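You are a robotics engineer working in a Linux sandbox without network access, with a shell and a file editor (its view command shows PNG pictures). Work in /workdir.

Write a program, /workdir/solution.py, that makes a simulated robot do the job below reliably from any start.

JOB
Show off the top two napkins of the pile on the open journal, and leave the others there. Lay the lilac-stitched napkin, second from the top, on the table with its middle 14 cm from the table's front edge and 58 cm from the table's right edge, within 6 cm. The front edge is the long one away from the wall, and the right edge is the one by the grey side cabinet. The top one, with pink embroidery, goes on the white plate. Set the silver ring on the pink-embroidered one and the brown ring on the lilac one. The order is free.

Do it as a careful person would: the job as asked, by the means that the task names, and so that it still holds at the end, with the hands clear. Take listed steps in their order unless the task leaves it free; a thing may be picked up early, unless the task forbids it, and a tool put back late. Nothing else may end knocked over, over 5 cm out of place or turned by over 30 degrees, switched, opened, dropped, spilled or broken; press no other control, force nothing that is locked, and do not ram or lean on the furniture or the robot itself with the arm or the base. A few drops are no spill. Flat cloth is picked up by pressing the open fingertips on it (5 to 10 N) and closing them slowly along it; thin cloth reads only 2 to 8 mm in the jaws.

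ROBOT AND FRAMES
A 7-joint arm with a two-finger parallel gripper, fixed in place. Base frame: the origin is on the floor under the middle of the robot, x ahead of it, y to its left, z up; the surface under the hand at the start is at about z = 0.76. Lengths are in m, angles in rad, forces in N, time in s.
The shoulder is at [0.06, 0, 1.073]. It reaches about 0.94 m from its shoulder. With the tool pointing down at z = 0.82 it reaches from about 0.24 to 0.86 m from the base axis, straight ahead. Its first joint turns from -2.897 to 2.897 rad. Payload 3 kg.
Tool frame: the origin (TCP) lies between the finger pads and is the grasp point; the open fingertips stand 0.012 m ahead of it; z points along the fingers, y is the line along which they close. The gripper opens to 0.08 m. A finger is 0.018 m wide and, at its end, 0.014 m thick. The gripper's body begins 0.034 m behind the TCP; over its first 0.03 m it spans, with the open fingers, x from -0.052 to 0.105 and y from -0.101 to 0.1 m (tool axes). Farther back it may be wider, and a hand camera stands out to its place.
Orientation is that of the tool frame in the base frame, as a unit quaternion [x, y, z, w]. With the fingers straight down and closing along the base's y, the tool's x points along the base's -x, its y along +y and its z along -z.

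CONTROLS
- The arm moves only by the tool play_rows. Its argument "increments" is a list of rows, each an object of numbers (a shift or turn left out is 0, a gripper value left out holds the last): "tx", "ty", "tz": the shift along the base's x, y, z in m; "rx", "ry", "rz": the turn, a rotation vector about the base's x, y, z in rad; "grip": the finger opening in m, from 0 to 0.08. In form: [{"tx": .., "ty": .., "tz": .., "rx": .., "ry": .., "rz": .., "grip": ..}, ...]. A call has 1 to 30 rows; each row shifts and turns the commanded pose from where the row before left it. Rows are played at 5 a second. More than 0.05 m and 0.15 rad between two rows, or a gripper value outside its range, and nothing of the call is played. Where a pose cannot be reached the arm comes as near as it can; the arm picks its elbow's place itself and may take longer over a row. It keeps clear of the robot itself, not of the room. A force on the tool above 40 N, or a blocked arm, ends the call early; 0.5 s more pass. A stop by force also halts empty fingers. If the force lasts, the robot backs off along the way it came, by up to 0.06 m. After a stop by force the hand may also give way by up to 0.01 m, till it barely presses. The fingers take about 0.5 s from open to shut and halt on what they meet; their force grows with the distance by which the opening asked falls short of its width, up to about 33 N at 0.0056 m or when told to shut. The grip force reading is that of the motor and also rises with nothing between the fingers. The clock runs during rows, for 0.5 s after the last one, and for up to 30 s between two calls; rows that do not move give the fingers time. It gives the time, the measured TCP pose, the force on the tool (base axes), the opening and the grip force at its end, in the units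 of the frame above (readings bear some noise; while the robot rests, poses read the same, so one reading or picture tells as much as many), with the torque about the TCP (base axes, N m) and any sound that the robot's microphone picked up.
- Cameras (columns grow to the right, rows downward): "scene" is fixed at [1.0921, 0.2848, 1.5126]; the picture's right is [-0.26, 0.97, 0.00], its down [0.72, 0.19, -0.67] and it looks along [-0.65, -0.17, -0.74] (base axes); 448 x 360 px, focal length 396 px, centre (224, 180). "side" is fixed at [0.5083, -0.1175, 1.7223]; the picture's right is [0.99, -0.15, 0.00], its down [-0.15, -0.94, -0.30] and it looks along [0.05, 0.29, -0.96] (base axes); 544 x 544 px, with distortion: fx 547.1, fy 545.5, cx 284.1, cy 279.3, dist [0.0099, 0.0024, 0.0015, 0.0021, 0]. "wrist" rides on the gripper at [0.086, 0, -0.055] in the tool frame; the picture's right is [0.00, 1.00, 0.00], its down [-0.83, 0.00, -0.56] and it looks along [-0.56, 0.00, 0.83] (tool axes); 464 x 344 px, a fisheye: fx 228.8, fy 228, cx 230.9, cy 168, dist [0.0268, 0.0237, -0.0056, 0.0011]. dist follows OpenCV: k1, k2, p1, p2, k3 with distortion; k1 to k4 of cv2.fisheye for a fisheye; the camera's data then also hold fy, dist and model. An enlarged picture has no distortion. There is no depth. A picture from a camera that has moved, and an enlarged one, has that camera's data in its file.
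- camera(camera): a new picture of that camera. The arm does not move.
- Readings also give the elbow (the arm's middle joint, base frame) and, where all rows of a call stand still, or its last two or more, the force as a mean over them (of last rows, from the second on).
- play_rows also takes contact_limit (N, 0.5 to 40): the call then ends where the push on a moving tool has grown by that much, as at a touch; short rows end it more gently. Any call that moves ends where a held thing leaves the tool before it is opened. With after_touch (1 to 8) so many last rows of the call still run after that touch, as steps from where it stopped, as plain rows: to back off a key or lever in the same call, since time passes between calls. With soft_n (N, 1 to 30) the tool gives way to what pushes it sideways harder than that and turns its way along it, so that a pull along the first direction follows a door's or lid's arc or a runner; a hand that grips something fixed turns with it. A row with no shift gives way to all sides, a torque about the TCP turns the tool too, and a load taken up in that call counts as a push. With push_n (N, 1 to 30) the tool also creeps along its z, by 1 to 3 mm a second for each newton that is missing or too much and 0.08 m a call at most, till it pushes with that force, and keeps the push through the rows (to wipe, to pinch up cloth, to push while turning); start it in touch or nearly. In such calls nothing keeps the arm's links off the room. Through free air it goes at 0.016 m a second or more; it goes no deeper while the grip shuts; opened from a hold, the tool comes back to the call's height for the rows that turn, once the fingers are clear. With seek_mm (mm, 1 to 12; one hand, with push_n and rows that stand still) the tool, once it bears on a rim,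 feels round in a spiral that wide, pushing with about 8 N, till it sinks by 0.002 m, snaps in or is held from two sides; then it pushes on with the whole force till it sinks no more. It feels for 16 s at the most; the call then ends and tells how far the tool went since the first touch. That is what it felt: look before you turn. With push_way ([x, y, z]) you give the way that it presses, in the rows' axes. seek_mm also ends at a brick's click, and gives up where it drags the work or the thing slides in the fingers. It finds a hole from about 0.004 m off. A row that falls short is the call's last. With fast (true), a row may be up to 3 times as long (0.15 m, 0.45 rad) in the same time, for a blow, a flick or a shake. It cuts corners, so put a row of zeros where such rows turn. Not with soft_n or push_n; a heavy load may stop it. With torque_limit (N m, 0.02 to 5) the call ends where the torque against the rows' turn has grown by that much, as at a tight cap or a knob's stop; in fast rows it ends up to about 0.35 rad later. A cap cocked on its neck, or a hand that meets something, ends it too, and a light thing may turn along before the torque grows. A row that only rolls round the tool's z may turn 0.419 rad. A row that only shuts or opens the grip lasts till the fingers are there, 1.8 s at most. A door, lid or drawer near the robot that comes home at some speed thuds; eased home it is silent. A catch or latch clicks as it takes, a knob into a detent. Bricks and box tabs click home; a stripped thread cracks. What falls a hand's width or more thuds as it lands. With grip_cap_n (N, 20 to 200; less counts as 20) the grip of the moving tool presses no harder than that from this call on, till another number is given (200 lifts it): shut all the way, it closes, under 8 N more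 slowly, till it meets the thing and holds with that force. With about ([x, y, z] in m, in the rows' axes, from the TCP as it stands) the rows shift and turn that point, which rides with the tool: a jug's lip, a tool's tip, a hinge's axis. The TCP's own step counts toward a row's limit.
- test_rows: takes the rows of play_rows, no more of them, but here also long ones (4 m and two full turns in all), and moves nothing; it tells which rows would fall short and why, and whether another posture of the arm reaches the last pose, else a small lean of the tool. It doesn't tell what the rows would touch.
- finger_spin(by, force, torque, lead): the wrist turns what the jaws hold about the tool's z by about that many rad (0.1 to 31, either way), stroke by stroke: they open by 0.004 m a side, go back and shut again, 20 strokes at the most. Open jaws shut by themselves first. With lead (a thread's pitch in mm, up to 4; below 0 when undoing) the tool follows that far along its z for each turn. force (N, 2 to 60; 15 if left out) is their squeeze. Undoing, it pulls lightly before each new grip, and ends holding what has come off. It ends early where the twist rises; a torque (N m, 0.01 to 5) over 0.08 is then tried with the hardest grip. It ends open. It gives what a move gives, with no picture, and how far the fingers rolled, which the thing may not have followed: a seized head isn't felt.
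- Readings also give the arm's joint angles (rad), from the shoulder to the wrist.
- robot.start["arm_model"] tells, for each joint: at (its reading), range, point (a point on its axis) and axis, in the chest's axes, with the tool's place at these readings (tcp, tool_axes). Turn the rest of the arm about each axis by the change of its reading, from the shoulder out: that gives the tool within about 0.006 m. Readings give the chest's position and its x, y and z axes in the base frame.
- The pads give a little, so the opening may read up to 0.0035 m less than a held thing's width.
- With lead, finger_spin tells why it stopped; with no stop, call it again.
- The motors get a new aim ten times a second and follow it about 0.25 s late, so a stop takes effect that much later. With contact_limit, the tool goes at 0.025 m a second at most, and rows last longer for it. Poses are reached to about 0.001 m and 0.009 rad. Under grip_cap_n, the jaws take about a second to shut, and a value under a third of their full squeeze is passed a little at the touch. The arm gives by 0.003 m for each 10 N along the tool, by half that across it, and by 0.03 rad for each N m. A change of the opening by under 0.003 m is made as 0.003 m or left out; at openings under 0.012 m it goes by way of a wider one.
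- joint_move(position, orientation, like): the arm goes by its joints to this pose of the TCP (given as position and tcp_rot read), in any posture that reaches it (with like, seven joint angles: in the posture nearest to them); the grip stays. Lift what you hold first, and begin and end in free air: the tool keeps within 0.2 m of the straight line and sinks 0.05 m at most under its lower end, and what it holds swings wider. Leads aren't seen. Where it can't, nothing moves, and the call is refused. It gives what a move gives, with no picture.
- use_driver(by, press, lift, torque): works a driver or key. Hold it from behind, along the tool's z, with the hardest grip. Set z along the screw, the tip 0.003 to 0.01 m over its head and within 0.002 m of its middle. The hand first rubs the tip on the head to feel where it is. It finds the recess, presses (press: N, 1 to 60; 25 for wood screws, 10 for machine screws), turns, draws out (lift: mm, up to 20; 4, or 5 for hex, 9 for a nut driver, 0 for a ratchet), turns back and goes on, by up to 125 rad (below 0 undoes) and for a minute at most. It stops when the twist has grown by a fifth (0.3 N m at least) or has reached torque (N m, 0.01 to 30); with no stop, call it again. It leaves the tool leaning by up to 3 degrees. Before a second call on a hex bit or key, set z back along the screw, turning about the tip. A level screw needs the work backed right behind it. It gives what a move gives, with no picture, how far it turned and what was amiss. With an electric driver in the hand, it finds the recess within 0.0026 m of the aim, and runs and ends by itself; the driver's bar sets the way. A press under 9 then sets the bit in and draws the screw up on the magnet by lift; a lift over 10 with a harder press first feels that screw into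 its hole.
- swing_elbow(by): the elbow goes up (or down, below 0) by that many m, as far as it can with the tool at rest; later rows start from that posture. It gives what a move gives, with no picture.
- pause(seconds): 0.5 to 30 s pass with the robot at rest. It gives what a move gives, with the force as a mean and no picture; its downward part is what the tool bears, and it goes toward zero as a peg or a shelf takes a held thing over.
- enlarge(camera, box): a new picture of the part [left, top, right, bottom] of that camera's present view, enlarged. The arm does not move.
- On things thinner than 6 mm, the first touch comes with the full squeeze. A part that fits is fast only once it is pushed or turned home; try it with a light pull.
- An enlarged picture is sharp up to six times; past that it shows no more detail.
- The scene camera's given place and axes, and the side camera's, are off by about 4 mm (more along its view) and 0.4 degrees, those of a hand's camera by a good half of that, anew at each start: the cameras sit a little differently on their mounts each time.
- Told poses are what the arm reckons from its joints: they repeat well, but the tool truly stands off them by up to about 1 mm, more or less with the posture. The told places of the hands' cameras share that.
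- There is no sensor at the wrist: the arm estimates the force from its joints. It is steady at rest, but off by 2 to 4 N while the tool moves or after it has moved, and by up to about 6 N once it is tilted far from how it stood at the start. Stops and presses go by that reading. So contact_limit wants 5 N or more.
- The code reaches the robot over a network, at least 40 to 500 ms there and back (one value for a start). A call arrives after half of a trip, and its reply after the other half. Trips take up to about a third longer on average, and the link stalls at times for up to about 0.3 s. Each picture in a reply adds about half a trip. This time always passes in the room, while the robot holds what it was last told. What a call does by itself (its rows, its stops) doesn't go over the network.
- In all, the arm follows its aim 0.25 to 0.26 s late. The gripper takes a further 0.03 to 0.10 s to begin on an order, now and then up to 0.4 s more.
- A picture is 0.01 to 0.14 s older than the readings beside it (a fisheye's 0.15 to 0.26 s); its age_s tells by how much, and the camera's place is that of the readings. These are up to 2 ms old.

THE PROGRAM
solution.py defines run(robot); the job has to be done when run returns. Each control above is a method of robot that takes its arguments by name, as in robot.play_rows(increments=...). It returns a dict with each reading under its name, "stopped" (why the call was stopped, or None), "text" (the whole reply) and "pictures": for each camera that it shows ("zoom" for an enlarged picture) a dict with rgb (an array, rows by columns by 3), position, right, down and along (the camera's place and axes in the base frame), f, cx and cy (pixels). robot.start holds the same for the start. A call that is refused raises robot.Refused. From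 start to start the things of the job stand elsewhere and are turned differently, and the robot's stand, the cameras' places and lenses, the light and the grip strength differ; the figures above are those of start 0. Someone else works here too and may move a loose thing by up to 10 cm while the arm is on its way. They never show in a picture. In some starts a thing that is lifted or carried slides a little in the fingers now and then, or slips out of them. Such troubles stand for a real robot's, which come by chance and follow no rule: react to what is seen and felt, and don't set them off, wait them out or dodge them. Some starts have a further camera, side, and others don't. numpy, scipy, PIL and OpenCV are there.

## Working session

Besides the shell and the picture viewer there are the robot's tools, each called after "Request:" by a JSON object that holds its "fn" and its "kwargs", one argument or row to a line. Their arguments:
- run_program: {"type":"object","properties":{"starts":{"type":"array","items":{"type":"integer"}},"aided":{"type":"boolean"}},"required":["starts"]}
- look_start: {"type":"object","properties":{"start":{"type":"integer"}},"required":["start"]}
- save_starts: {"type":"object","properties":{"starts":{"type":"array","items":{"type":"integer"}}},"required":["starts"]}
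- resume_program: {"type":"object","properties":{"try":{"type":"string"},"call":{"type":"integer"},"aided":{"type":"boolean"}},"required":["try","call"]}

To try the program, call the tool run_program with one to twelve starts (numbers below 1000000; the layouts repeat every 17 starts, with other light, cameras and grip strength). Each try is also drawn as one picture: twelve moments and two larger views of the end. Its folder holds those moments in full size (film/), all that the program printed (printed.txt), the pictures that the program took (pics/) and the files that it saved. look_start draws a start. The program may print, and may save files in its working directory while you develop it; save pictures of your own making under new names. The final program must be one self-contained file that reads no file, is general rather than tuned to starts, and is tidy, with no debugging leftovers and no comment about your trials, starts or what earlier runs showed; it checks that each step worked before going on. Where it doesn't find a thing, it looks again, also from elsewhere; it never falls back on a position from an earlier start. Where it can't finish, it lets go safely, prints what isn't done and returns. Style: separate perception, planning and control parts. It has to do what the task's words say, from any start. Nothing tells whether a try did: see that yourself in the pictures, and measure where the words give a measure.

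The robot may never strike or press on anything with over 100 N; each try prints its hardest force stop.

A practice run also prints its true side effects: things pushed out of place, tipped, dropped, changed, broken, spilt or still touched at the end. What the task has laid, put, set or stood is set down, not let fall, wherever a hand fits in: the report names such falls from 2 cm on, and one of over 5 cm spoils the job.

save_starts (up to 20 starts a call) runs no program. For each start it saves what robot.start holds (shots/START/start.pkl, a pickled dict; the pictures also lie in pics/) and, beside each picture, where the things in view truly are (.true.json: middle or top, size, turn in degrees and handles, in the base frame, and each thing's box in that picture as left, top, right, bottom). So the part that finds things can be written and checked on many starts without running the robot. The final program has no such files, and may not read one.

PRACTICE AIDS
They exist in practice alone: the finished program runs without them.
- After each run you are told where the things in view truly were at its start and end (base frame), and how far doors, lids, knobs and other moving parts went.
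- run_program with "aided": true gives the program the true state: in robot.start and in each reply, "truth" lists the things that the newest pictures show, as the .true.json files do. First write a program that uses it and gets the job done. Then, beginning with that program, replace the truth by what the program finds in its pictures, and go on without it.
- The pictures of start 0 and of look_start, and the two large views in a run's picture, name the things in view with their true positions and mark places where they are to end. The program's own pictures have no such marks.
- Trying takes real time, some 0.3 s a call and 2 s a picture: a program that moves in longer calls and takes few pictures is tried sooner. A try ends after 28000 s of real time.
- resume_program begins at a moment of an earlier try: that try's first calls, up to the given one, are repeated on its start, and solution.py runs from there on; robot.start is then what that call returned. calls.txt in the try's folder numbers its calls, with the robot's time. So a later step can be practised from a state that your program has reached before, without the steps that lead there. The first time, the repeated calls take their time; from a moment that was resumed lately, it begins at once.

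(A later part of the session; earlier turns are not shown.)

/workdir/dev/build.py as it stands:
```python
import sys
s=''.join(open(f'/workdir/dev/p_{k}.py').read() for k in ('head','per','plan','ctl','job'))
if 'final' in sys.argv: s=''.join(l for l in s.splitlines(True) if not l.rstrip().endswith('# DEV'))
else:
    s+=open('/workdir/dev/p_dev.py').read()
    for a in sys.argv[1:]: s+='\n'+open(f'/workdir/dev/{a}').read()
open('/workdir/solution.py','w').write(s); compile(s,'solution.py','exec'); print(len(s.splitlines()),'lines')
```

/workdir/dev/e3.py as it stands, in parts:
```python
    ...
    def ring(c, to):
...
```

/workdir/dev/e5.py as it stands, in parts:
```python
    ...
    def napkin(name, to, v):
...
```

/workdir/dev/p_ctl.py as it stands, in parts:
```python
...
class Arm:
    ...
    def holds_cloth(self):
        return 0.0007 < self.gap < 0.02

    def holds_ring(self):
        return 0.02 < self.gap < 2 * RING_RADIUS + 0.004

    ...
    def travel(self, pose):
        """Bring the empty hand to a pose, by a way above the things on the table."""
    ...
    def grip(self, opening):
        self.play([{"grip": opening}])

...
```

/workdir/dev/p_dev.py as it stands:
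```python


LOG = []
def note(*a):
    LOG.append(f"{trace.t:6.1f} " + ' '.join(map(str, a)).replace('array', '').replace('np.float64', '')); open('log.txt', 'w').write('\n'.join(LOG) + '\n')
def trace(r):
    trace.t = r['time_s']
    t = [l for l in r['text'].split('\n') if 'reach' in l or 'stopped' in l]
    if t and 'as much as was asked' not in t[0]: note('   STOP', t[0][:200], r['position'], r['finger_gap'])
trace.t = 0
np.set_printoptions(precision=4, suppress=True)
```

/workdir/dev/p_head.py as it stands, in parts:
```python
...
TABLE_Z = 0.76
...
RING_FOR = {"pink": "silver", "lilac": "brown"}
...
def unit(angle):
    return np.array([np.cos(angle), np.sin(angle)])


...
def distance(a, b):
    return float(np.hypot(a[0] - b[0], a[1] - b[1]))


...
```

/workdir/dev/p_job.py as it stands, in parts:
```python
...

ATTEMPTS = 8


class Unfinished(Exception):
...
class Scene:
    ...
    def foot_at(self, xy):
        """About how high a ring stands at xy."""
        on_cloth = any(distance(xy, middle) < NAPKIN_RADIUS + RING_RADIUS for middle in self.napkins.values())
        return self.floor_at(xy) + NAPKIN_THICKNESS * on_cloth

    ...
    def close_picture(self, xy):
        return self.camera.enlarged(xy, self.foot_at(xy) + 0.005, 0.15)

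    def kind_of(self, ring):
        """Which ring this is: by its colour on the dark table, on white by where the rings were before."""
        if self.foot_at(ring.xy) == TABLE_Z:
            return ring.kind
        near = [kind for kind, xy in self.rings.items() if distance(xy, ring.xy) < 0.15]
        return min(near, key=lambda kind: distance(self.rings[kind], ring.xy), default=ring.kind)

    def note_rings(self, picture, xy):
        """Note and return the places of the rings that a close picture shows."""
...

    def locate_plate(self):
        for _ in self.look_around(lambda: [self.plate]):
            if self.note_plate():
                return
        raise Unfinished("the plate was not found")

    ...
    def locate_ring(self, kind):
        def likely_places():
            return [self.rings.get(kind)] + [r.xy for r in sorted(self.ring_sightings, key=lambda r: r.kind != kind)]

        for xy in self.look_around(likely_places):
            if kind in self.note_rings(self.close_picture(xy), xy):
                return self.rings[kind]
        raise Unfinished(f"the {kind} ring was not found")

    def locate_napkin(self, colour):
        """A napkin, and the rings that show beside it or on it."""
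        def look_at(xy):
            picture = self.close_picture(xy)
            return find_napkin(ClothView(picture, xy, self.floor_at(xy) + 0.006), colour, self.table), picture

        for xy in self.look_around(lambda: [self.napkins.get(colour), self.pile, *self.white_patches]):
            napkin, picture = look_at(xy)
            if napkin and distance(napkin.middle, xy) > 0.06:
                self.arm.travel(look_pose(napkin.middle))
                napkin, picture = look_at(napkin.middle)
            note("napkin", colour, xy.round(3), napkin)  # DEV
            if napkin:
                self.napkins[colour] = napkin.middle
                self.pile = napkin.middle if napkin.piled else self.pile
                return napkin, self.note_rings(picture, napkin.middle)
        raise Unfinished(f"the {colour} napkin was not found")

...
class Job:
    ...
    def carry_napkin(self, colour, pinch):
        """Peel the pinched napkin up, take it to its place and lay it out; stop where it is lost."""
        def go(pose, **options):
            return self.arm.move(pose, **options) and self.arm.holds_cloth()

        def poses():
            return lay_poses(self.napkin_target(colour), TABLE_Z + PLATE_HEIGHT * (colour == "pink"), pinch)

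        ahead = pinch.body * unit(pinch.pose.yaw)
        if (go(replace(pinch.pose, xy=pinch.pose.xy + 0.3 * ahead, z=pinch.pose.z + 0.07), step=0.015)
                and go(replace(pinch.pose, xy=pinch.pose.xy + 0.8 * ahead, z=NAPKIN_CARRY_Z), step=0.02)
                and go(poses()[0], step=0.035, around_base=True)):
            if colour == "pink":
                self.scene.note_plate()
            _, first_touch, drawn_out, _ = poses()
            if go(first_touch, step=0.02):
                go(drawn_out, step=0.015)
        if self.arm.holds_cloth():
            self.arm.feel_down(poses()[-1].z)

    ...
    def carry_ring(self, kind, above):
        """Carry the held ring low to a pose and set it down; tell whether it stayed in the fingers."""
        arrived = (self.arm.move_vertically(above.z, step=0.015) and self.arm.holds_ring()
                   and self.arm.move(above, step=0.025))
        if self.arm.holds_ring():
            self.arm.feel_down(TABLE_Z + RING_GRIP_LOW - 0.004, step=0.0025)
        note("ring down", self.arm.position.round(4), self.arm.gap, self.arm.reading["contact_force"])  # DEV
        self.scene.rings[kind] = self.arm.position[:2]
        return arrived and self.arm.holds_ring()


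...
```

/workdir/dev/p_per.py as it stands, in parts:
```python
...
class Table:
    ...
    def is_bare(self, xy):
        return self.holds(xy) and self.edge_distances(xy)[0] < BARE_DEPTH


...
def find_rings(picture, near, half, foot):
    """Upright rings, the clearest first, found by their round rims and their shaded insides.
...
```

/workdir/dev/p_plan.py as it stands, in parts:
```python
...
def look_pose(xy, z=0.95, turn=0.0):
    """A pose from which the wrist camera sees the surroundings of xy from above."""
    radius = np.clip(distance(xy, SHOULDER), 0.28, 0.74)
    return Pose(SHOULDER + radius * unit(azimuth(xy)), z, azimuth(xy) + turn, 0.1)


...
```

Request:
{"fn": "run_program", "kwargs": {
  "starts": [204,205,208,209,210,211,212,213]
}}

```text
start 204: the program ran to its end; ended at 214 s after 150 calls; force stops 0; side effects: none; picture: runs/014_start204/film.png
truly, at the start (base frame, m): pink stitched napkin middle [0.807, 0.101, 0.791], its own corners [[0.72, 0.101, 0.783], [0.723, 0.096, 0.785], [0.726, 0.099, 0.786], [0.724, 0.102, 0.786]], 27% lying open; white plate middle [0.489, -0.034, 0.768], turned 40.0 degrees; lilac stitched napkin middle [0.834, 0.123, 0.79], its own corners [[0.842, 0.209, 0.789], [0.837, 0.207, 0.79], [0.84, 0.204, 0.791], [0.842, 0.205, 0.791]], 27% lying open; table front strip top [0.495, 0.58, 0.76], turned -90.0 degrees; napkin ring middle [0.501, 0.206, 0.774], turned 124.0 degrees; napkin ring middle [0.4, 0.208, 0.774], turned 78.0 degrees; left clip lever middle [0.712, 0.398, 0.788], turned to -1.4 degrees (shut -29.0, open 20.0); binder clip middle [0.699, 0.406, 0.78], turned -123.0 degrees; right clip lever middle [0.714, 0.02, 0.788], turned to -1.3 degrees (shut -29.0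, open 20.0); binder clip middle [0.702, 0.011, 0.78], turned -52.0 degrees
truly, at the end (base frame, m): pink stitched napkin middle [0.49, -0.043, 0.77], its own corners [[0.407, -0.06, 0.776], [0.411, -0.061, 0.777], [0.413, -0.058, 0.783], [0.413, -0.055, 0.786]], 25% lying open; white plate middle [0.489, -0.034, 0.768], turned 40.0 degrees; lilac stitched napkin middle [0.487, 0.381, 0.764], its own corners [[0.458, 0.385, 0.76], [0.447, 0.4, 0.761], [0.442, 0.413, 0.76], [0.435, 0.444, 0.769]], 25% lying open; table front strip top [0.495, 0.58, 0.76], turned -90.0 degrees; napkin ring middle [0.495, -0.038, 0.783], turned 93.0 degrees; napkin ring middle [0.492, 0.379, 0.778], turned 96.0 degrees; yellow stitched napkin middle [0.865, 0.082, 0.788], its own corners [[0.833, 0.002, 0.783], [0.839, 0.003, 0.785], [0.837, 0.007, 0.786], [0.834, 0.007, 0.786]], 27% lying open; green stitched napkin middle [0.879, 0.16, 0.786], its own corners [[0.904, 0.243, 0.783], [0.899, 0.242, 0.785], [0.901, 0.238, 0.786], [0.904, 0.238, 0.786]], 27% lying open; art journal middle [0.87, 0.116, 0.775], turned -90.0 degrees; right clip lever middle [0.715, 0.021, 0.788], turned to -1.3 degrees (shut -29.0, open 20.0); blue stitched napkin middle [0.917, 0.094, 0.785], its own corners [[1.0, 0.069, 0.783], [0.999, 0.074, 0.785], [0.995, 0.072, 0.786], [0.996, 0.069, 0.786]], 27% lying open; stained plastic board middle [0.877, 0.079, 0.767], turned -90.0 degrees; binder clip middle [0.703, 0.011, 0.78], turned -52.0 degrees; glass work board middle [0.916, 0.201, 0.764], turned -90.0 degrees; napkin box lid middle [0.851, 0.344, 0.808], turned to -0.0 degrees (shut 0.0, open 150.0); clear napkin box middle [0.855, 0.345, 0.795], turned -76.0 degrees
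truly, parts that move: left clip lever turns from -29 (shut) to 20 (open) degrees: -1.4 at the start, -1.4 to -1.4 on the way, -1.4 at the end; right clip lever turns from -29 (shut) to 20 (open) degrees: -1.3 at the start, -1.3 to -0.7 on the way, -1.3 at the end; napkin box lid turns from 0 (shut) to 150 (open) degrees: -0 at the start, -0 to -0 on the way, -0 at the end; journal cover turns from 180 (shut) to 0 (open) degrees: -0 at the start, -0 to -0 on the way, -0 at the end
Done: both napkins lie in their places under their rings.

start 205: the program ran to its end; ended at 197 s after 161 calls; force stops 0; side effects: none; picture: runs/014_start205/film.png
truly, at the start (base frame, m): pink stitched napkin middle [0.707, 0.151, 0.791], its own corners [[0.62, 0.151, 0.783], [0.623, 0.147, 0.785], [0.626, 0.149, 0.786], [0.624, 0.152, 0.786]], 27% lying open; white plate middle [0.396, 0.027, 0.768], turned -130.0 degrees; lilac stitched napkin middle [0.734, 0.173, 0.79], its own corners [[0.741, 0.259, 0.789], [0.737, 0.257, 0.79], [0.74, 0.254, 0.791], [0.742, 0.255, 0.791]], 27% lying open; table front strip top [0.395, 0.63, 0.76], turned -90.0 degrees; napkin ring middle [0.349, 0.549, 0.774], turned 116.0 degrees; napkin ring middle [0.311, 0.347, 0.774], turned 83.0 degrees; right clip lever middle [0.614, 0.07, 0.788], turned to -1.3 degrees (shut -29.0, open 20.0); binder clip middle [0.602, 0.061, 0.78], turned -52.0 degrees
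truly, at the end (base frame, m): pink stitched napkin middle [0.396, 0.029, 0.769], its own corners [[0.394, -0.054, 0.777], [0.393, -0.052, 0.778], [0.393, -0.047, 0.782], [0.392, -0.048, 0.783]], 26% lying open; white plate middle [0.396, 0.027, 0.768], turned -130.0 degrees; lilac stitched napkin middle [0.382, 0.444, 0.766], its own corners [[0.387, 0.447, 0.76], [0.374, 0.448, 0.76], [0.365, 0.45, 0.761], [0.343, 0.462, 0.762]], 21% lying open; table front strip top [0.395, 0.63, 0.76], turned -90.0 degrees; napkin ring middle [0.399, 0.032, 0.782], turned 60.0 degrees; napkin ring middle [0.394, 0.434, 0.778], turned 83.0 degrees; yellow stitched napkin middle [0.765, 0.133, 0.788], its own corners [[0.733, 0.052, 0.783], [0.739, 0.053, 0.785], [0.737, 0.057, 0.786], [0.734, 0.057, 0.786]], 27% lying open; green stitched napkin middle [0.779, 0.21, 0.786], its own corners [[0.804, 0.293, 0.783], [0.799, 0.292, 0.785], [0.801, 0.288, 0.786], [0.804, 0.289, 0.786]], 27% lying open; art journal middle [0.77, 0.167, 0.775], turned -90.0 degrees; blue stitched napkin middle [0.817, 0.144, 0.785], its own corners [[0.9, 0.119, 0.783], [0.899, 0.125, 0.785], [0.895, 0.122, 0.786], [0.895, 0.12, 0.786]], 27% lying open; stained plastic board middle [0.777, 0.13, 0.767], turned -90.0 degrees; right clip lever middle [0.615, 0.071, 0.788], turned to -1.3 degrees (shut -29.0, open 20.0); glass work board middle [0.816, 0.251, 0.764], turned -90.0 degrees; binder clip middle [0.603, 0.062, 0.78], turned -52.0 degrees; napkin box lid middle [0.751, 0.394, 0.808], turned to -0.0 degrees (shut 0.0, open 150.0); journal cover middle [0.771, 0.376, 0.776], turned to -0.0 degrees (shut 180.0, open 0.0)
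truly, parts that move: right clip lever turns from -29 (shut) to 20 (open) degrees: -1.3 at the start, -1.3 to -0.7 on the way, -1.3 at the end; napkin box lid turns from 0 (shut) to 150 (open) degrees: -0 at the start, -0 to -0 on the way, -0 at the end; journal cover turns from 180 (shut) to 0 (open) degrees: -0 at the start, -0 to -0 on the way, -0 at the end; left clip lever turns from -29 (shut) to 20 (open) degrees: -1.4 at the start, -1.4 to -1.4 on the way, -1.4 at the end
Done: both napkins lie in their places under their rings.

start 208: the program ran to its end; ended at 173 s after 141 calls; force stops 0; side effects: none; picture: runs/014_start208/film.png
truly, at the start (base frame, m): pink stitched napkin middle [0.757, 0.101, 0.791], its own corners [[0.67, 0.101, 0.783], [0.673, 0.096, 0.785], [0.676, 0.099, 0.786], [0.674, 0.102, 0.786]], 27% lying open; white plate middle [0.474, -0.117, 0.768], turned -105.0 degrees; lilac stitched napkin middle [0.784, 0.123, 0.79], its own corners [[0.792, 0.209, 0.789], [0.787, 0.207, 0.79], [0.79, 0.204, 0.791], [0.792, 0.205, 0.791]], 27% lying open; table front strip top [0.445, 0.58, 0.76], turned -90.0 degrees; napkin ring middle [0.563, 0.2, 0.774], turned 89.0 degrees; napkin ring middle [0.45, 0.237, 0.774], turned -158.0 degrees; right clip lever middle [0.664, 0.02, 0.788], turned to -1.3 degrees (shut -29.0, open 20.0); binder clip middle [0.652, 0.011, 0.78], turned -52.0 degrees; yellow stitched napkin middle [0.815, 0.082, 0.788], its own corners [[0.783, 0.001, 0.783], [0.788, 0.002, 0.785], [0.786, 0.006, 0.786], [0.784, 0.006, 0.786]], 27% lying open
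truly, at the end (base frame, m): pink stitched napkin middle [0.477, -0.113, 0.769], its own corners [[0.394, -0.098, 0.775], [0.397, -0.1, 0.776], [0.401, -0.1, 0.78], [0.404, -0.096, 0.785]], 26% lying open; white plate middle [0.474, -0.117, 0.768], turned -105.0 degrees; lilac stitched napkin middle [0.441, 0.378, 0.765], its own corners [[0.468, 0.386, 0.76], [0.456, 0.394, 0.76], [0.442, 0.399, 0.761], [0.424, 0.4, 0.76]], 23% lying open; table front strip top [0.445, 0.58, 0.76], turned -90.0 degrees; napkin ring middle [0.479, -0.12, 0.782], turned 51.0 degrees; napkin ring middle [0.444, 0.375, 0.778], turned -173.0 degrees; yellow stitched napkin middle [0.815, 0.082, 0.788], its own corners [[0.784, 0.001, 0.783], [0.789, 0.002, 0.785], [0.787, 0.006, 0.786], [0.784, 0.006, 0.786]], 27% lying open; green stitched napkin middle [0.829, 0.159, 0.786], its own corners [[0.854, 0.242, 0.783], [0.849, 0.241, 0.785], [0.851, 0.237, 0.786], [0.854, 0.238, 0.786]], 27% lying open; art journal middle [0.82, 0.115, 0.775], turned -90.0 degrees; blue stitched napkin middle [0.867, 0.093, 0.785], its own corners [[0.95, 0.068, 0.783], [0.949, 0.074, 0.785], [0.945, 0.071, 0.786], [0.945, 0.069, 0.786]], 27% lying open; stained plastic board middle [0.827, 0.079, 0.767], turned -90.0 degrees; right clip lever middle [0.665, 0.019, 0.788], turned to -1.3 degrees (shut -29.0, open 20.0); glass work board middle [0.866, 0.201, 0.764], turned -90.0 degrees; binder clip middle [0.653, 0.01, 0.78], turned -52.0 degrees; napkin box lid middle [0.8, 0.343, 0.808], turned to -0.0 degrees (shut 0.0, open 150.0); journal cover middle [0.82, 0.324, 0.776], turned to -0.0 degrees (shut 180.0, open 0.0)
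truly, parts that move: right clip lever turns from -29 (shut) to 20 (open) degrees: -1.3 at the start, -1.3 to -0.7 on the way, -1.3 at the end; napkin box lid turns from 0 (shut) to 150 (open) degrees: -0 at the start, -0 to -0 on the way, -0 at the end; journal cover turns from 180 (shut) to 0 (open) degrees: -0 at the start, -0 to -0 on the way, -0 at the end; left clip lever turns from -29 (shut) to 20 (open) degrees: -1.4 at the start, -1.4 to -1.4 on the way, -1.4 at the end
Done: both napkins lie in their places under their rings.

start 209: the program ran to its end; ended at 219 s after 161 calls; force stops 0; side effects: none; picture: runs/014_start209/film.png
truly, at the start (base frame, m): pink stitched napkin middle [0.707, 0.201, 0.791], its own corners [[0.62, 0.201, 0.783], [0.623, 0.197, 0.785], [0.626, 0.199, 0.786], [0.624, 0.202, 0.786]], 27% lying open; white plate middle [0.4, 0.041, 0.768], turned 130.0 degrees; lilac stitched napkin middle [0.734, 0.223, 0.79], its own corners [[0.741, 0.309, 0.789], [0.737, 0.307, 0.79], [0.74, 0.304, 0.791], [0.742, 0.305, 0.791]], 27% lying open; table front strip top [0.395, 0.68, 0.76], turned -90.0 degrees; napkin ring middle [0.446, 0.305, 0.774], turned 117.0 degrees; napkin ring middle [0.376, 0.518, 0.774], turned 2.0 degrees; left clip lever middle [0.612, 0.498, 0.788], turned to -1.4 degrees (shut -29.0, open 20.0); binder clip middle [0.599, 0.506, 0.78], turned -123.0 degrees; napkin box lid middle [0.75, 0.444, 0.808], turned to -0.0 degrees (shut 0.0, open 150.0); right clip lever middle [0.614, 0.12, 0.788], turned to -1.3 degrees (shut -29.0, open 20.0); red stitched napkin middle [0.754, 0.445, 0.786], its own corners [[0.68, 0.49, 0.786], [0.679, 0.486, 0.786], [0.684, 0.487, 0.788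], [0.684, 0.49, 0.788]], 27% lying open; clear napkin box middle [0.754, 0.445, 0.795], turned -76.0 degrees
truly, at the end (base frame, m): pink stitched napkin middle [0.404, 0.049, 0.77], its own corners [[0.392, -0.034, 0.771], [0.402, -0.032, 0.779], [0.4, -0.029, 0.783], [0.396, -0.03, 0.784]], 26% lying open; white plate middle [0.4, 0.041, 0.768], turned 130.0 degrees; lilac stitched napkin middle [0.386, 0.484, 0.764], its own corners [[0.387, 0.482, 0.76], [0.324, 0.534, 0.761], [0.327, 0.534, 0.762], [0.33, 0.536, 0.762]], 24% lying open; table front strip top [0.395, 0.68, 0.76], turned -90.0 degrees; napkin ring middle [0.413, 0.046, 0.785], turned 87.0 degrees; napkin ring middle [0.398, 0.476, 0.777], turned -1.0 degrees; yellow stitched napkin middle [0.765, 0.182, 0.788], its own corners [[0.733, 0.102, 0.783], [0.739, 0.102, 0.785], [0.737, 0.106, 0.786], [0.734, 0.106, 0.786]], 27% lying open; green stitched napkin middle [0.779, 0.259, 0.786], its own corners [[0.804, 0.343, 0.783], [0.798, 0.341, 0.785], [0.801, 0.338, 0.786], [0.804, 0.338, 0.786]], 27% lying open; art journal middle [0.77, 0.216, 0.775], turned -90.0 degrees; blue stitched napkin middle [0.817, 0.193, 0.785], its own corners [[0.9, 0.169, 0.783], [0.899, 0.174, 0.785], [0.895, 0.172, 0.786], [0.895, 0.169, 0.786]], 27% lying open; stained plastic board middle [0.777, 0.18, 0.767], turned -90.0 degrees; right clip lever middle [0.615, 0.12, 0.788], turned to -1.3 degrees (shut -29.0, open 20.0); glass work board middle [0.816, 0.301, 0.764], turned -90.0 degrees; binder clip middle [0.603, 0.111, 0.78], turned -52.0 degrees; napkin box lid middle [0.75, 0.444, 0.808], turned to -0.0 degrees (shut 0.0, open 150.0); journal cover middle [0.77, 0.425, 0.776], turned to -0.0 degrees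 (shut 180.0, open 0.0)
truly, parts that move: left clip lever turns from -29 (shut) to 20 (open) degrees: -1.4 at the start, -1.4 to -1.4 on the way, -1.4 at the end; napkin box lid turns from 0 (shut) to 150 (open) degrees: -0 at the start, -0 to -0 on the way, -0 at the end; right clip lever turns from -29 (shut) to 20 (open) degrees: -1.3 at the start, -1.3 to -0.7 on the way, -1.3 at the end; journal cover turns from 180 (shut) to 0 (open) degrees: -0 at the start, -0 to -0 on the way, -0 at the end
Done: both napkins lie in their places under their rings.

start 210: the program ran to its end; ended at 213 s after 141 calls; force stops 0; side effects: none; picture: runs/014_start210/film.png
truly, at the start (base frame, m): pink stitched napkin middle [0.757, 0.101, 0.791], its own corners [[0.67, 0.101, 0.783], [0.673, 0.097, 0.785], [0.676, 0.099, 0.786], [0.674, 0.102, 0.786]], 27% lying open; white plate middle [0.42, 0.16, 0.768], turned -60.0 degrees; lilac stitched napkin middle [0.784, 0.123, 0.79], its own corners [[0.791, 0.209, 0.789], [0.787, 0.207, 0.79], [0.79, 0.204, 0.791], [0.792, 0.205, 0.791]], 27% lying open; table front strip top [0.445, 0.58, 0.76], turned -90.0 degrees; napkin ring middle [0.549, 0.368, 0.774], turned 12.0 degrees; napkin ring middle [0.394, 0.526, 0.774], turned -60.0 degrees; right clip lever middle [0.664, 0.02, 0.788], turned to -1.3 degrees (shut -29.0, open 20.0); binder clip middle [0.652, 0.011, 0.78], turned -52.0 degrees
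truly, at the end (base frame, m): pink stitched napkin middle [0.424, 0.164, 0.77], its own corners [[0.36, 0.108, 0.773], [0.364, 0.109, 0.773], [0.364, 0.114, 0.78], [0.362, 0.115, 0.783]], 25% lying open; white plate middle [0.42, 0.16, 0.768], turned -60.0 degrees; lilac stitched napkin middle [0.462, 0.363, 0.765], its own corners [[0.399, 0.403, 0.761], [0.442, 0.392, 0.761], [0.407, 0.399, 0.761], [0.406, 0.419, 0.762]], 25% lying open; table front strip top [0.445, 0.58, 0.76], turned -90.0 degrees; napkin ring middle [0.428, 0.163, 0.783], turned -2.0 degrees; napkin ring middle [0.463, 0.367, 0.777], turned -76.0 degrees; yellow stitched napkin middle [0.815, 0.082, 0.788], its own corners [[0.783, 0.002, 0.783], [0.789, 0.003, 0.785], [0.786, 0.007, 0.786], [0.784, 0.006, 0.786]], 27% lying open; green stitched napkin middle [0.829, 0.16, 0.786], its own corners [[0.854, 0.243, 0.783], [0.848, 0.242, 0.785], [0.851, 0.238, 0.786], [0.854, 0.238, 0.786]], 27% lying open; art journal middle [0.82, 0.116, 0.775], turned -90.0 degrees; blue stitched napkin middle [0.866, 0.094, 0.785], its own corners [[0.95, 0.069, 0.783], [0.948, 0.074, 0.785], [0.945, 0.072, 0.786], [0.945, 0.069, 0.786]], 27% lying open; stained plastic board middle [0.827, 0.079, 0.767], turned -90.0 degrees; right clip lever middle [0.664, 0.021, 0.788], turned to -1.3 degrees (shut -29.0, open 20.0); glass work board middle [0.866, 0.201, 0.764], turned -90.0 degrees; binder clip middle [0.652, 0.011, 0.78], turned -52.0 degrees; napkin box lid middle [0.8, 0.344, 0.808], turned to -0.0 degrees (shut 0.0, open 150.0); journal cover middle [0.82, 0.325, 0.776], turned to -0.0 degrees (shut 180.0, open 0.0)
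truly, parts that move: right clip lever turns from -29 (shut) to 20 (open) degrees: -1.3 at the start, -1.3 to -0.7 on the way, -1.3 at the end; napkin box lid turns from 0 (shut) to 150 (open) degrees: -0 at the start, -0 to -0 on the way, -0 at the end; journal cover turns from 180 (shut) to 0 (open) degrees: -0 at the start, -0 to -0 on the way, -0 at the end; left clip lever turns from -29 (shut) to 20 (open) degrees: -1.4 at the start, -1.4 to -1.4 on the way, -1.4 at the end
Done: both napkins lie in their places under their rings.

start 211: the program ran to its end; ended at 211 s after 161 calls; force stops 0; side effects: none; picture: runs/014_start211/film.png
truly, at the start (base frame, m): pink stitched napkin middle [0.757, 0.101, 0.791], its own corners [[0.67, 0.101, 0.783], [0.673, 0.096, 0.785], [0.676, 0.099, 0.786], [0.674, 0.102, 0.786]], 27% lying open; white plate middle [0.483, -0.124, 0.768], turned 95.0 degrees; lilac stitched napkin middle [0.784, 0.123, 0.79], its own corners [[0.792, 0.209, 0.789], [0.787, 0.207, 0.79], [0.79, 0.204, 0.791], [0.792, 0.205, 0.791]], 27% lying open; table front strip top [0.445, 0.58, 0.76], turned -90.0 degrees; napkin ring middle [0.487, 0.103, 0.774], turned -122.0 degrees; napkin ring middle [0.476, 0.323, 0.774], turned 159.0 degrees; left clip lever middle [0.662, 0.398, 0.788], turned to -1.4 degrees (shut -29.0, open 20.0); binder clip middle [0.649, 0.406, 0.78], turned -123.0 degrees; right clip lever middle [0.664, 0.02, 0.788], turned to -1.3 degrees (shut -29.0, open 20.0); binder clip middle [0.652, 0.011, 0.78], turned -52.0 degrees; napkin box lid middle [0.8, 0.343, 0.808], turned to -0.0 degrees (shut 0.0, open 150.0)
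truly, at the end (base frame, m): pink stitched napkin middle [0.488, -0.106, 0.771], its own corners [[0.413, -0.095, 0.779], [0.415, -0.089, 0.784], [0.421, -0.09, 0.79], [0.42, -0.091, 0.793]], 24% lying open; white plate middle [0.483, -0.124, 0.768], turned 95.0 degrees; lilac stitched napkin middle [0.431, 0.383, 0.765], its own corners [[0.459, 0.398, 0.76], [0.4, 0.399, 0.761], [0.397, 0.403, 0.762], [0.371, 0.437, 0.761]], 25% lying open; table front strip top [0.445, 0.58, 0.76], turned -90.0 degrees; napkin ring middle [0.489, -0.121, 0.782], turned -152.0 degrees; napkin ring middle [0.442, 0.378, 0.777], turned 166.0 degrees; yellow stitched napkin middle [0.815, 0.082, 0.788], its own corners [[0.784, 0.001, 0.783], [0.789, 0.002, 0.785], [0.787, 0.006, 0.786], [0.784, 0.006, 0.786]], 27% lying open; green stitched napkin middle [0.829, 0.159, 0.786], its own corners [[0.854, 0.243, 0.783], [0.848, 0.241, 0.785], [0.851, 0.237, 0.786], [0.854, 0.238, 0.786]], 27% lying open; art journal middle [0.82, 0.115, 0.775], turned -90.0 degrees; blue stitched napkin middle [0.867, 0.093, 0.785], its own corners [[0.95, 0.068, 0.783], [0.949, 0.074, 0.785], [0.945, 0.071, 0.786], [0.946, 0.069, 0.786]], 27% lying open; stained plastic board middle [0.827, 0.079, 0.767], turned -90.0 degrees; glass work board middle [0.866, 0.201, 0.764], turned -90.0 degrees; right clip lever middle [0.665, 0.02, 0.788], turned to -1.3 degrees (shut -29.0, open 20.0); binder clip middle [0.653, 0.01, 0.78], turned -52.0 degrees; napkin box lid middle [0.8, 0.343, 0.808], turned to -0.0 degrees (shut 0.0, open 150.0); journal cover middle [0.82, 0.324, 0.776], turned to -0.0 degrees (shut 180.0, open 0.0)
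truly, parts that move: left clip lever turns from -29 (shut) to 20 (open) degrees: -1.4 at the start, -1.4 to -1.4 on the way, -1.4 at the end; right clip lever turns from -29 (shut) to 20 (open) degrees: -1.3 at the start, -1.3 to -0.7 on the way, -1.3 at the end; napkin box lid turns from 0 (shut) to 150 (open) degrees: -0 at the start, -0 to -0 on the way, -0 at the end; journal cover turns from 180 (shut) to 0 (open) degrees: -0 at the start, -0 to -0 on the way, -0 at the end
Done: both napkins lie in their places under their rings.

start 212: the program ran to its end; ended at 220 s after 170 calls; force stops 0; side effects: none; picture: runs/014_start212/film.png
truly, at the start (base frame, m): pink stitched napkin middle [0.64, 0.43, 0.791], its own corners [[0.58, 0.368, 0.783], [0.584, 0.367, 0.785], [0.584, 0.371, 0.786], [0.581, 0.372, 0.786]], 27% lying open; white plate middle [0.547, 0.051, 0.768], turned -36.0 degrees; lilac stitched napkin middle [0.644, 0.465, 0.79], its own corners [[0.588, 0.531, 0.789], [0.587, 0.526, 0.79], [0.591, 0.526, 0.791], [0.592, 0.528, 0.791]], 27% lying open; table front strip top [0.081, 0.548, 0.76], turned -45.0 degrees; napkin ring middle [0.372, 0.311, 0.774], turned -144.0 degrees; napkin ring middle [0.251, 0.493, 0.774], turned 27.0 degrees; left clip lever middle [0.364, 0.573, 0.788], turned to -1.4 degrees (shut -29.0, open 20.0); binder clip middle [0.349, 0.57, 0.78], turned -78.0 degrees; ink pencil middle [0.368, 0.745, 0.768], turned -45.0 degrees; ink pencil middle [0.361, 0.753, 0.768], turned -45.0 degrees; ink pencil middle [0.346, 0.768, 0.768], turned -45.0 degrees; ink pencil middle [0.355, 0.762, 0.768], turned -45.0 degrees; ink pencil middle [0.339, 0.776, 0.768], turned -45.0 degrees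; ink pencil middle [0.323, 0.79, 0.768], turned -45.0 degrees; ink pencil middle [0.332, 0.784, 0.768], turned -45.0 degrees; ink pencil middle [0.317, 0.798, 0.768], turned -45.0 degrees
truly, at the end (base frame, m): pink stitched napkin middle [0.55, 0.041, 0.77], its own corners [[0.467, 0.03, 0.775], [0.471, 0.026, 0.778], [0.474, 0.028, 0.785], [0.475, 0.031, 0.79]], 25% lying open; white plate middle [0.547, 0.051, 0.768], turned -36.0 degrees; lilac stitched napkin middle [0.227, 0.396, 0.765], its own corners [[0.259, 0.419, 0.761], [0.252, 0.41, 0.76], [0.224, 0.405, 0.76], [0.145, 0.42, 0.761]], 25% lying open; table front strip top [0.081, 0.548, 0.76], turned -45.0 degrees; napkin ring middle [0.554, 0.035, 0.783], turned 175.0 degrees; napkin ring middle [0.219, 0.4, 0.78], turned 18.0 degrees; yellow stitched napkin middle [0.696, 0.457, 0.788], its own corners [[0.73, 0.378, 0.783], [0.733, 0.382, 0.785], [0.729, 0.383, 0.786], [0.727, 0.381, 0.786]], 27% lying open; green stitched napkin middle [0.65, 0.522, 0.786], its own corners [[0.609, 0.598, 0.783], [0.606, 0.594, 0.785], [0.61, 0.593, 0.786], [0.612, 0.595, 0.786]], 27% lying open; art journal middle [0.675, 0.484, 0.775], turned -45.0 degrees; blue stitched napkin middle [0.724, 0.502, 0.785], its own corners [[0.8, 0.543, 0.783], [0.795, 0.546, 0.785], [0.794, 0.541, 0.786], [0.797, 0.54, 0.786]], 27% lying open; stained plastic board middle [0.706, 0.464, 0.767], turned -45.0 degrees; right clip lever middle [0.633, 0.307, 0.788], turned to -1.3 degrees (shut -29.0, open 20.0); glass work board middle [0.647, 0.578, 0.764], turned -45.0 degrees; binder clip middle [0.631, 0.291, 0.78], turned -7.0 degrees; napkin box lid middle [0.5, 0.631, 0.808], turned to -0.0 degrees (shut 0.0, open 150.0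); journal cover middle [0.527, 0.632, 0.776], turned to -0.0 degrees (shut 180.0, open 0.0)
truly, parts that move: left clip lever turns from -29 (shut) to 20 (open) degrees: -1.4 at the start, -1.4 to -1.4 on the way, -1.4 at the end; right clip lever turns from -29 (shut) to 20 (open) degrees: -1.3 at the start, -1.3 to -0.7 on the way, -1.3 at the end; napkin box lid turns from 0 (shut) to 150 (open) degrees: -0 at the start, -0 to -0 on the way, -0 at the end; journal cover turns from 180 (shut) to 0 (open) degrees: -0 at the start, -0 to -0 on the way, -0 at the end
Done: both napkins lie in their places under their rings.

start 213: the program ran to its end; ended at 214 s after 177 calls; force stops 0; side effects: none; picture: runs/014_start213/film.png
truly, at the start (base frame, m): pink stitched napkin middle [0.707, 0.151, 0.791], its own corners [[0.62, 0.151, 0.783], [0.623, 0.147, 0.785], [0.626, 0.149, 0.786], [0.624, 0.152, 0.786]], 27% lying open; white plate middle [0.385, 0.093, 0.768], turned -161.0 degrees; lilac stitched napkin middle [0.734, 0.173, 0.79], its own corners [[0.741, 0.259, 0.789], [0.737, 0.257, 0.79], [0.74, 0.254, 0.791], [0.742, 0.255, 0.791]], 27% lying open; table front strip top [0.395, 0.63, 0.76], turned -90.0 degrees; napkin ring middle [0.392, 0.376, 0.774], turned -162.0 degrees; napkin ring middle [0.442, 0.549, 0.774], turned 93.0 degrees; right clip lever middle [0.614, 0.07, 0.788], turned to -1.3 degrees (shut -29.0, open 20.0); binder clip middle [0.602, 0.061, 0.78], turned -52.0 degrees; yellow stitched napkin middle [0.765, 0.132, 0.788], its own corners [[0.733, 0.052, 0.783], [0.738, 0.053, 0.785], [0.736, 0.056, 0.786], [0.734, 0.056, 0.786]], 27% lying open; stained plastic board middle [0.777, 0.129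, 0.767], turned -90.0 degrees; art journal middle [0.769, 0.166, 0.775], turned -90.0 degrees; green stitched napkin middle [0.779, 0.21, 0.786], its own corners [[0.804, 0.293, 0.783], [0.798, 0.292, 0.785], [0.801, 0.288, 0.786], [0.804, 0.288, 0.786]], 27% lying open; blue stitched napkin middle [0.816, 0.144, 0.785], its own corners [[0.9, 0.119, 0.783], [0.898, 0.124, 0.785], [0.894, 0.122, 0.786], [0.895, 0.119, 0.786]], 27% lying open
truly, at the end (base frame, m): pink stitched napkin middle [0.394, 0.097, 0.77], its own corners [[0.405, 0.015, 0.773], [0.412, 0.019, 0.774], [0.412, 0.02, 0.781], [0.406, 0.019, 0.785]], 26% lying open; white plate middle [0.385, 0.093, 0.768], turned -161.0 degrees; lilac stitched napkin middle [0.402, 0.421, 0.764], its own corners [[0.416, 0.437, 0.76], [0.405, 0.442, 0.76], [0.383, 0.444, 0.76], [0.351, 0.482, 0.761]], 25% lying open; table front strip top [0.395, 0.63, 0.76], turned -90.0 degrees; napkin ring middle [0.397, 0.099, 0.783], turned 165.0 degrees; napkin ring middle [0.398, 0.427, 0.779], turned 98.0 degrees; yellow stitched napkin middle [0.765, 0.133, 0.788], its own corners [[0.733, 0.052, 0.783], [0.739, 0.053, 0.785], [0.737, 0.057, 0.786], [0.734, 0.057, 0.786]], 27% lying open; green stitched napkin middle [0.779, 0.21, 0.786], its own corners [[0.804, 0.293, 0.783], [0.799, 0.292, 0.785], [0.801, 0.288, 0.786], [0.804, 0.288, 0.786]], 27% lying open; art journal middle [0.77, 0.166, 0.775], turned -90.0 degrees; blue stitched napkin middle [0.817, 0.144, 0.785], its own corners [[0.9, 0.119, 0.783], [0.899, 0.124, 0.785], [0.895, 0.122, 0.786], [0.895, 0.119, 0.786]], 27% lying open; stained plastic board middle [0.777, 0.129, 0.767], turned -90.0 degrees; right clip lever middle [0.615, 0.071, 0.788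], turned to -1.3 degrees (shut -29.0, open 20.0); glass work board middle [0.816, 0.251, 0.764], turned -90.0 degrees; binder clip middle [0.603, 0.061, 0.78], turned -52.0 degrees; napkin box lid middle [0.751, 0.394, 0.808], turned to -0.0 degrees (shut 0.0, open 150.0); journal cover middle [0.771, 0.375, 0.776], turned to -0.0 degrees (shut 180.0, open 0.0)
truly, parts that move: right clip lever turns from -29 (shut) to 20 (open) degrees: -1.3 at the start, -1.3 to -0.7 on the way, -1.3 at the end; napkin box lid turns from 0 (shut) to 150 (open) degrees: -0 at the start, -0 to -0 on the way, -0 at the end; journal cover turns from 180 (shut) to 0 (open) degrees: -0 at the start, -0 to -0 on the way, -0 at the end; left clip lever turns from -29 (shut) to 20 (open) degrees: -1.4 at the start, -1.4 to -1.4 on the way, -1.4 at the end
Done: both napkins lie in their places under their rings.
```

```bash
cd /workdir
cat > dev/sumry.py <<'E'
import sys,glob,re
for d in sorted(glob.glob(f'/workdir/runs/{sys.argv[1]}_*')):
    L=open(d+'/log.txt').read().splitlines()
    g=lambda k:[l for l in L if k in l]
    print(d.split('_')[-1],'sq',[l.split()[2] for l in g(' square')],'pinch',len(g('pinched')),'grips',[l.split(']')[1].split()[0] for l in g('ring gap')],'surveys',len(g('stock')),
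      'circles',[l.split()[2] for l in g('circle') if float(l.split()[2])<0.7],'hover',[l.split('hover')[1].strip() for l in g('hover')])
    for l in g('STOP'): print('    ',l[:90],l[-36:])
E
python3 dev/sumry.py 014; python3 dev/sumry.py 011 | head -3
```

```text
start204 sq ['0.94', '0.86'] pinch 2 grips ['0.045', '0.0456'] surveys 1 circles [] hover ['[-1.2  0.4]', '[-1.2  0.8]']
start205 sq ['0.95', '0.87'] pinch 2 grips ['0.0452', '0.0456', '0.0456'] surveys 1 circles [] hover ['[-1.2 -0.4]', '[0.  0.4]']
start208 sq ['0.96', '0.81'] pinch 2 grips ['0.0453', '0.045'] surveys 1 circles ['0.69'] hover ['[-2.8  0. ]', '[-2.   0.8]']
start209 sq ['0.95', '0.87'] pinch 2 grips ['0.0444', '0.0454', '0.0454'] surveys 1 circles ['0.59', '0.6'] hover ['[ 0.  -0.8]', '[ 0.4 -0.4]']
start210 sq ['0.95', '0.87'] pinch 2 grips ['0.0456', '0.0458'] surveys 1 circles ['0.64'] hover ['[0. 0.]', '[0.8 0.8]']
start211 sq ['0.92', '0.87'] pinch 2 grips ['0.0442', '0.0457', '0.0457'] surveys 1 circles [] hover ['[ 0.  -0.8]', '[0.4 0. ]']
start212 sq ['0.87', '0.88'] pinch 2 grips ['0.0452', '0.0446', '0.0449'] surveys 1 circles ['0.68', '0.55', '0.68'] hover ['[-0.4  0. ]', '[0.  1.2]']
start213 sq ['0.94', '0.85'] pinch 2 grips ['0.0456', '0.0452', '0.0451', '0.0449'] surveys 1 circles ['0.66'] hover ['[-0.4  0. ]', '[0.8 0.8]']
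      174.8    STOP stopped in row 4: the held thing left the tool; the commanded pose is now t  one [0.4285, 0.5117, 0.8115] 0.0211
start1 sq ['0.96', '0.86'] pinch 2 grips ['0.0455', '0.0444', '0.0447', '0.0458', '0.0458'] surveys 1 circles [] hover ['[-1.6 -0.8]', '[-0.4 -0.4]']
       83.5    STOP stopped in row 3: the held thing left the tool; the commanded pose is now t red one [0.3496, 0.5466, 0.8191] 0.0
       98.9    STOP stopped in row 6: the held thing left the tool; the commanded pose is now t red one [0.3591, 0.4178, 0.8184] 0.0
```

View /workdir/runs/014_start212/film.png

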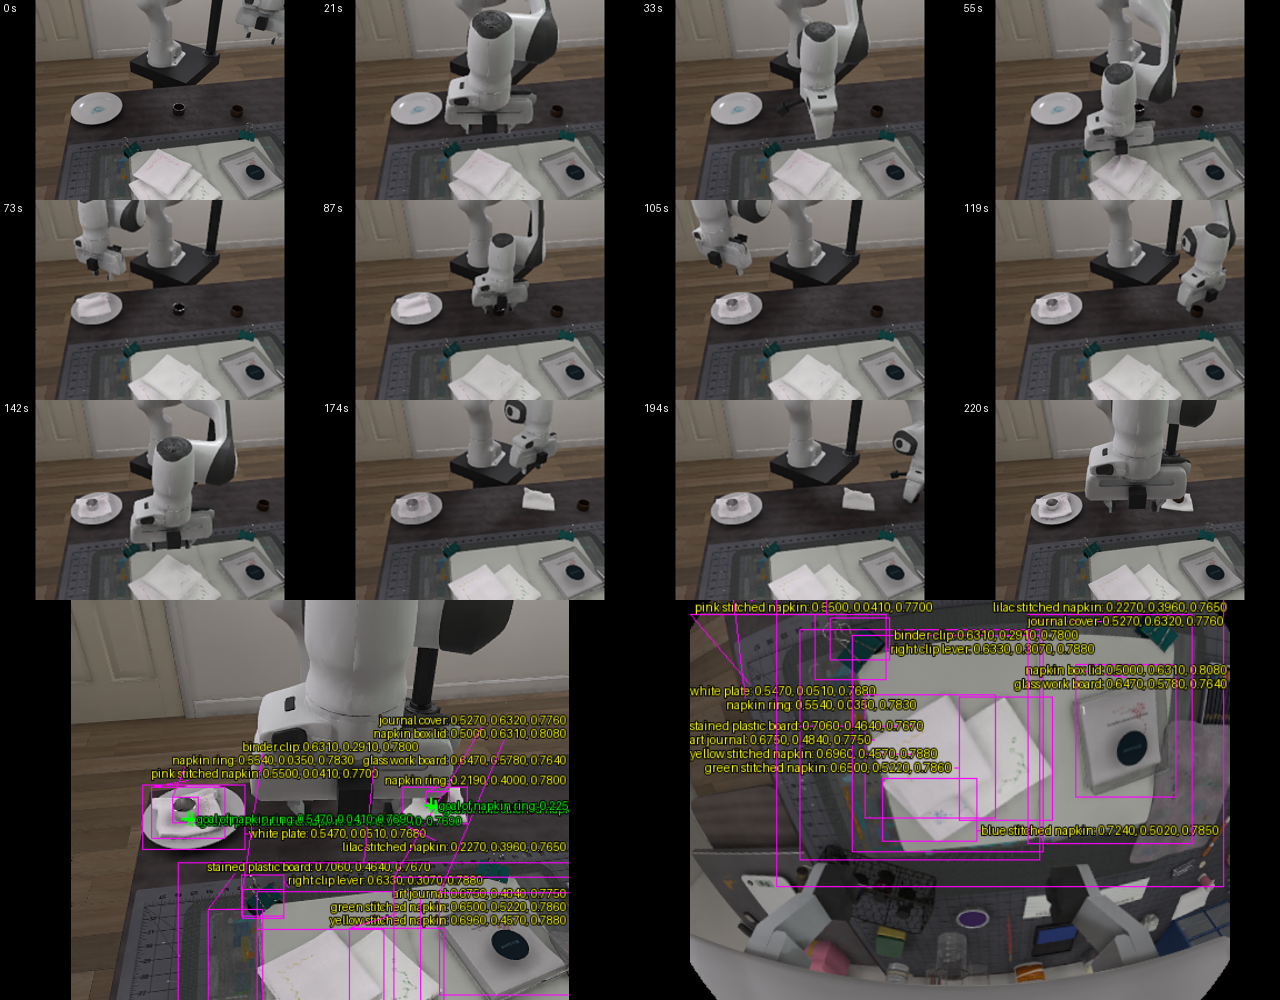

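```bash
cd /workdir; sed -n '/ 16[0-9]\.[0-9] /,$p' runs/014_start213/log.txt | cut -c1-150; grep circle runs/014_start{209,212,210}/log.txt | awk '$4<0.75' | cut -c1-120
```

```text
 161.7    patch 0.7 0.9
 161.7 napkin lilac [0.405 0.432] Napkin(middle=([0.3939, 0.4275]), piled=False, corner=None)
 161.7    circle 0.66 [0.458 0.586] brown [-0.68  0.27  0.16]
 161.7 rings {'brown': ([0.458, 0.586])}
 164.3    circle 0.91 [0.461 0.589] brown [-0.89  0.21  0.3 ]
 164.3 rings {'brown': ([0.461, 0.589])}
 167.8    circle 0.83 [0.461 0.589] brown [-1.3   0.14  0.27]
 172.2 ring gap [0.4609 0.5898 0.7795] 0.0451 26.9
 174.8    STOP stopped in row 4: the held thing left the tool; the commanded pose is now the measured one [0.4285, 0.5117, 0.8115] 0.0211
 178.4 ring down [0.4292 0.5119 0.7754] 0.0 [-0.8, 0.1, 1.5]
 183.9    circle 0.88 [0.448 0.562] brown [-1.02  0.17  0.28]
 183.9 rings {'brown': ([0.448, 0.562])}
 187.3    circle 0.84 [0.45  0.565] brown [-1.25  0.12  0.28]
 191.5 ring gap [0.4491 0.5621 0.7788] 0.0449 26.5
 198.0 ring down [0.3951 0.4277 0.7821] 0.0442 [-0.9, -1.0, 1.9]
 203.5    patch 0.7 0.95
 203.5 napkin lilac [0.394 0.427] Napkin(middle=([0.401 , 0.4218]), piled=False, corner=None)
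 203.5    circle 0.83 [0.4   0.426] brown [-0.66 -1.15  0.31]
 203.5 rings {'brown': ([0.4  , 0.426])}
 207.1    patch 0.21 1.03
 207.1 napkin pink [0.4 0.1] Napkin(middle=([0.3996, 0.0994]), piled=False, corner=None)
 207.1    circle 0.73 [0.396 0.097] None [-0.54 -0.63  0.01]
 207.1 rings {'silver': ([0.396, 0.097])}
 209.1 plate (0.967980682849884, ([0.386, 0.092]))
 212.6 pile {'pink': 0, 'lilac': 4, 'blue': 250, 'green': 453, 'yellow': 380}
runs/014_start209/log.txt: 103.3    circle 0.7 [0.414 0.045] silver [-0.52 -0.54  0.04]
runs/014_start209/log.txt: 138.4    circle 0.59 [0.343 0.639] silver [-0.57  0.05  0.01]
runs/014_start209/log.txt: 178.9    circle 0.6 [0.343 0.635] None [-0.62  0.05  0.11]
runs/014_start209/log.txt: 208.8    circle 0.7 [0.414 0.046] silver [-0.51 -0.49  0.04]
runs/014_start212/log.txt: 102.4    circle 0.68 [0.556 0.036] silver [-0.64 -0.41  0.02]
runs/014_start212/log.txt: 175.9    circle 0.55 [0.158 0.558] brown [-0.47  0.32  0.2 ]
runs/014_start212/log.txt: 211.8    circle 0.68 [0.556 0.036] silver [-0.64 -0.41  0.01]
runs/014_start210/log.txt: 170.7    circle 0.64 [0.395 0.523] brown [-0.62  0.09  0.22]
```

```bash
cd /workdir/dev; python3 - <<'E'
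def sub(f,a,b):
    s=open(f).read(); assert s.count(a)==1,(f,a,s.count(a)); open(f,'w').write(s.replace(a,b))
s=open('p_job.py').read()
a=s.index('    def kind_of(self'); b=s.index('    def locate_plate')
s=s[:a]+'''    def note_rings(self, picture, centre):
        """Note and return the places of the rings that a close picture shows.

        A ring seen from straight above on the dark table is told by its colour, any other by where the rings were.
        """
        def doubt(ring, kind):
            if ring.kind and distance(ring.xy, centre) < WELL_IN_VIEW and self.foot_at(ring.xy) == TABLE_Z:
                return 0.0 if ring.kind == kind else np.inf
            return distance(ring.xy, self.rings[kind]) if kind in self.rings else np.inf

        rings = [ring for ring in find_rings(picture, centre, 0.15, self.foot_at(centre)) if self.table.is_bare(ring.xy)]
        pairs = [(doubt(ring, kind), index, kind) for index, ring in enumerate(rings) for kind in RING_FOR.values()]
        named = {}
        for size, index, kind in sorted(pairs):
            if size < 0.15 and kind not in named and index not in named.values():
                named[kind] = index
        seen = {kind: rings[index].xy for kind, index in named.items()}
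        self.rings.update(seen)
        note("rings", centre.round(3), {k: v.round(3) for k, v in seen.items()})  # DEV
        return seen

'''+s[b:]
open('p_job.py','w').write(s)
sub('p_job.py','''ATTEMPTS = 8
''','''ATTEMPTS = 8
WELL_IN_VIEW = 0.06  # a thing farther from the middle of a close picture is looked at again
''')
sub('p_job.py','''            if kind in self.note_rings(self.close_picture(xy), xy):
                return self.rings[kind]
''','''            seen = self.note_rings(self.close_picture(xy), xy)
            if kind in seen and distance(seen[kind], xy) > WELL_IN_VIEW:
                self.arm.travel(look_pose(seen[kind]))
                seen = self.note_rings(self.close_picture(seen[kind]), seen[kind])
            if kind in seen:
                return seen[kind]
''')
sub('p_job.py','distance(napkin.middle, xy) > 0.06','distance(napkin.middle, xy) > WELL_IN_VIEW')
sub('p_job.py','''                   and self.arm.move(above, step=0.025))
        if self.arm.holds_ring():
''','''                   and self.arm.move(above, step=0.025))
        if not arrived:
            self.arm.grip(0.0)  # lets the fingers settle on whatever is left in them
        if self.arm.holds_ring():
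''')
sub('p_job.py','''                go(drawn_out, step=0.015)
        if self.arm.holds_cloth():''','''                go(drawn_out, step=0.015)
        if self.arm.holds_cloth():''')
E
cat > x3.py <<'E'
_target, _move = Job.napkin_target, Job.move_ring
MIS = {'laid': set(), 'set': set()}
def target(self, colour):
    t = _target(self, colour)
    if colour in MIS['laid']: return t
    tb = self.scene.table
    return t + (0.075 * unit(tb.turn + np.pi / 2) if colour == 'pink' else 0.07 * unit(tb.turn + 2.0))
_lay = Job.lay_napkin
def lay(self, colour, napkin):
    _lay(self, colour, napkin); MIS['laid'].add(colour)
def move(self, kind, goal):
    if kind not in MIS['set'] and any(distance(goal, m) < 1e-6 for m in self.scene.napkins.values()):
        MIS['set'].add(kind); goal = goal + 0.045 * unit(self.scene.table.turn + 1.0)
    _move(self, kind, goal)
Job.napkin_target, Job.lay_napkin, Job.move_ring = target, lay, move
E
cd ..; python3 dev/build.py x3.py; grep -h -B1 "rings {" runs/01[14]*/log.txt | grep circle | awk '{ if ($3>0.8) print }' | sed 's/.*\] \(silver\|brown\|None\) /\1 /' | tr -d '[]' | awk '{k=$1; if(!(k in n)){mn[k]=9;mx[k]=-9}; n[k]++; if($4<mn[k])mn[k]=$4; if($4>mx[k])mx[k]=$4} END{for(k in n)print k,n[k],mn[k],mx[k]}'
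```

```text
1035 lines
brown 44 0.21 0.33
silver 10 -0.06 -0.01
```

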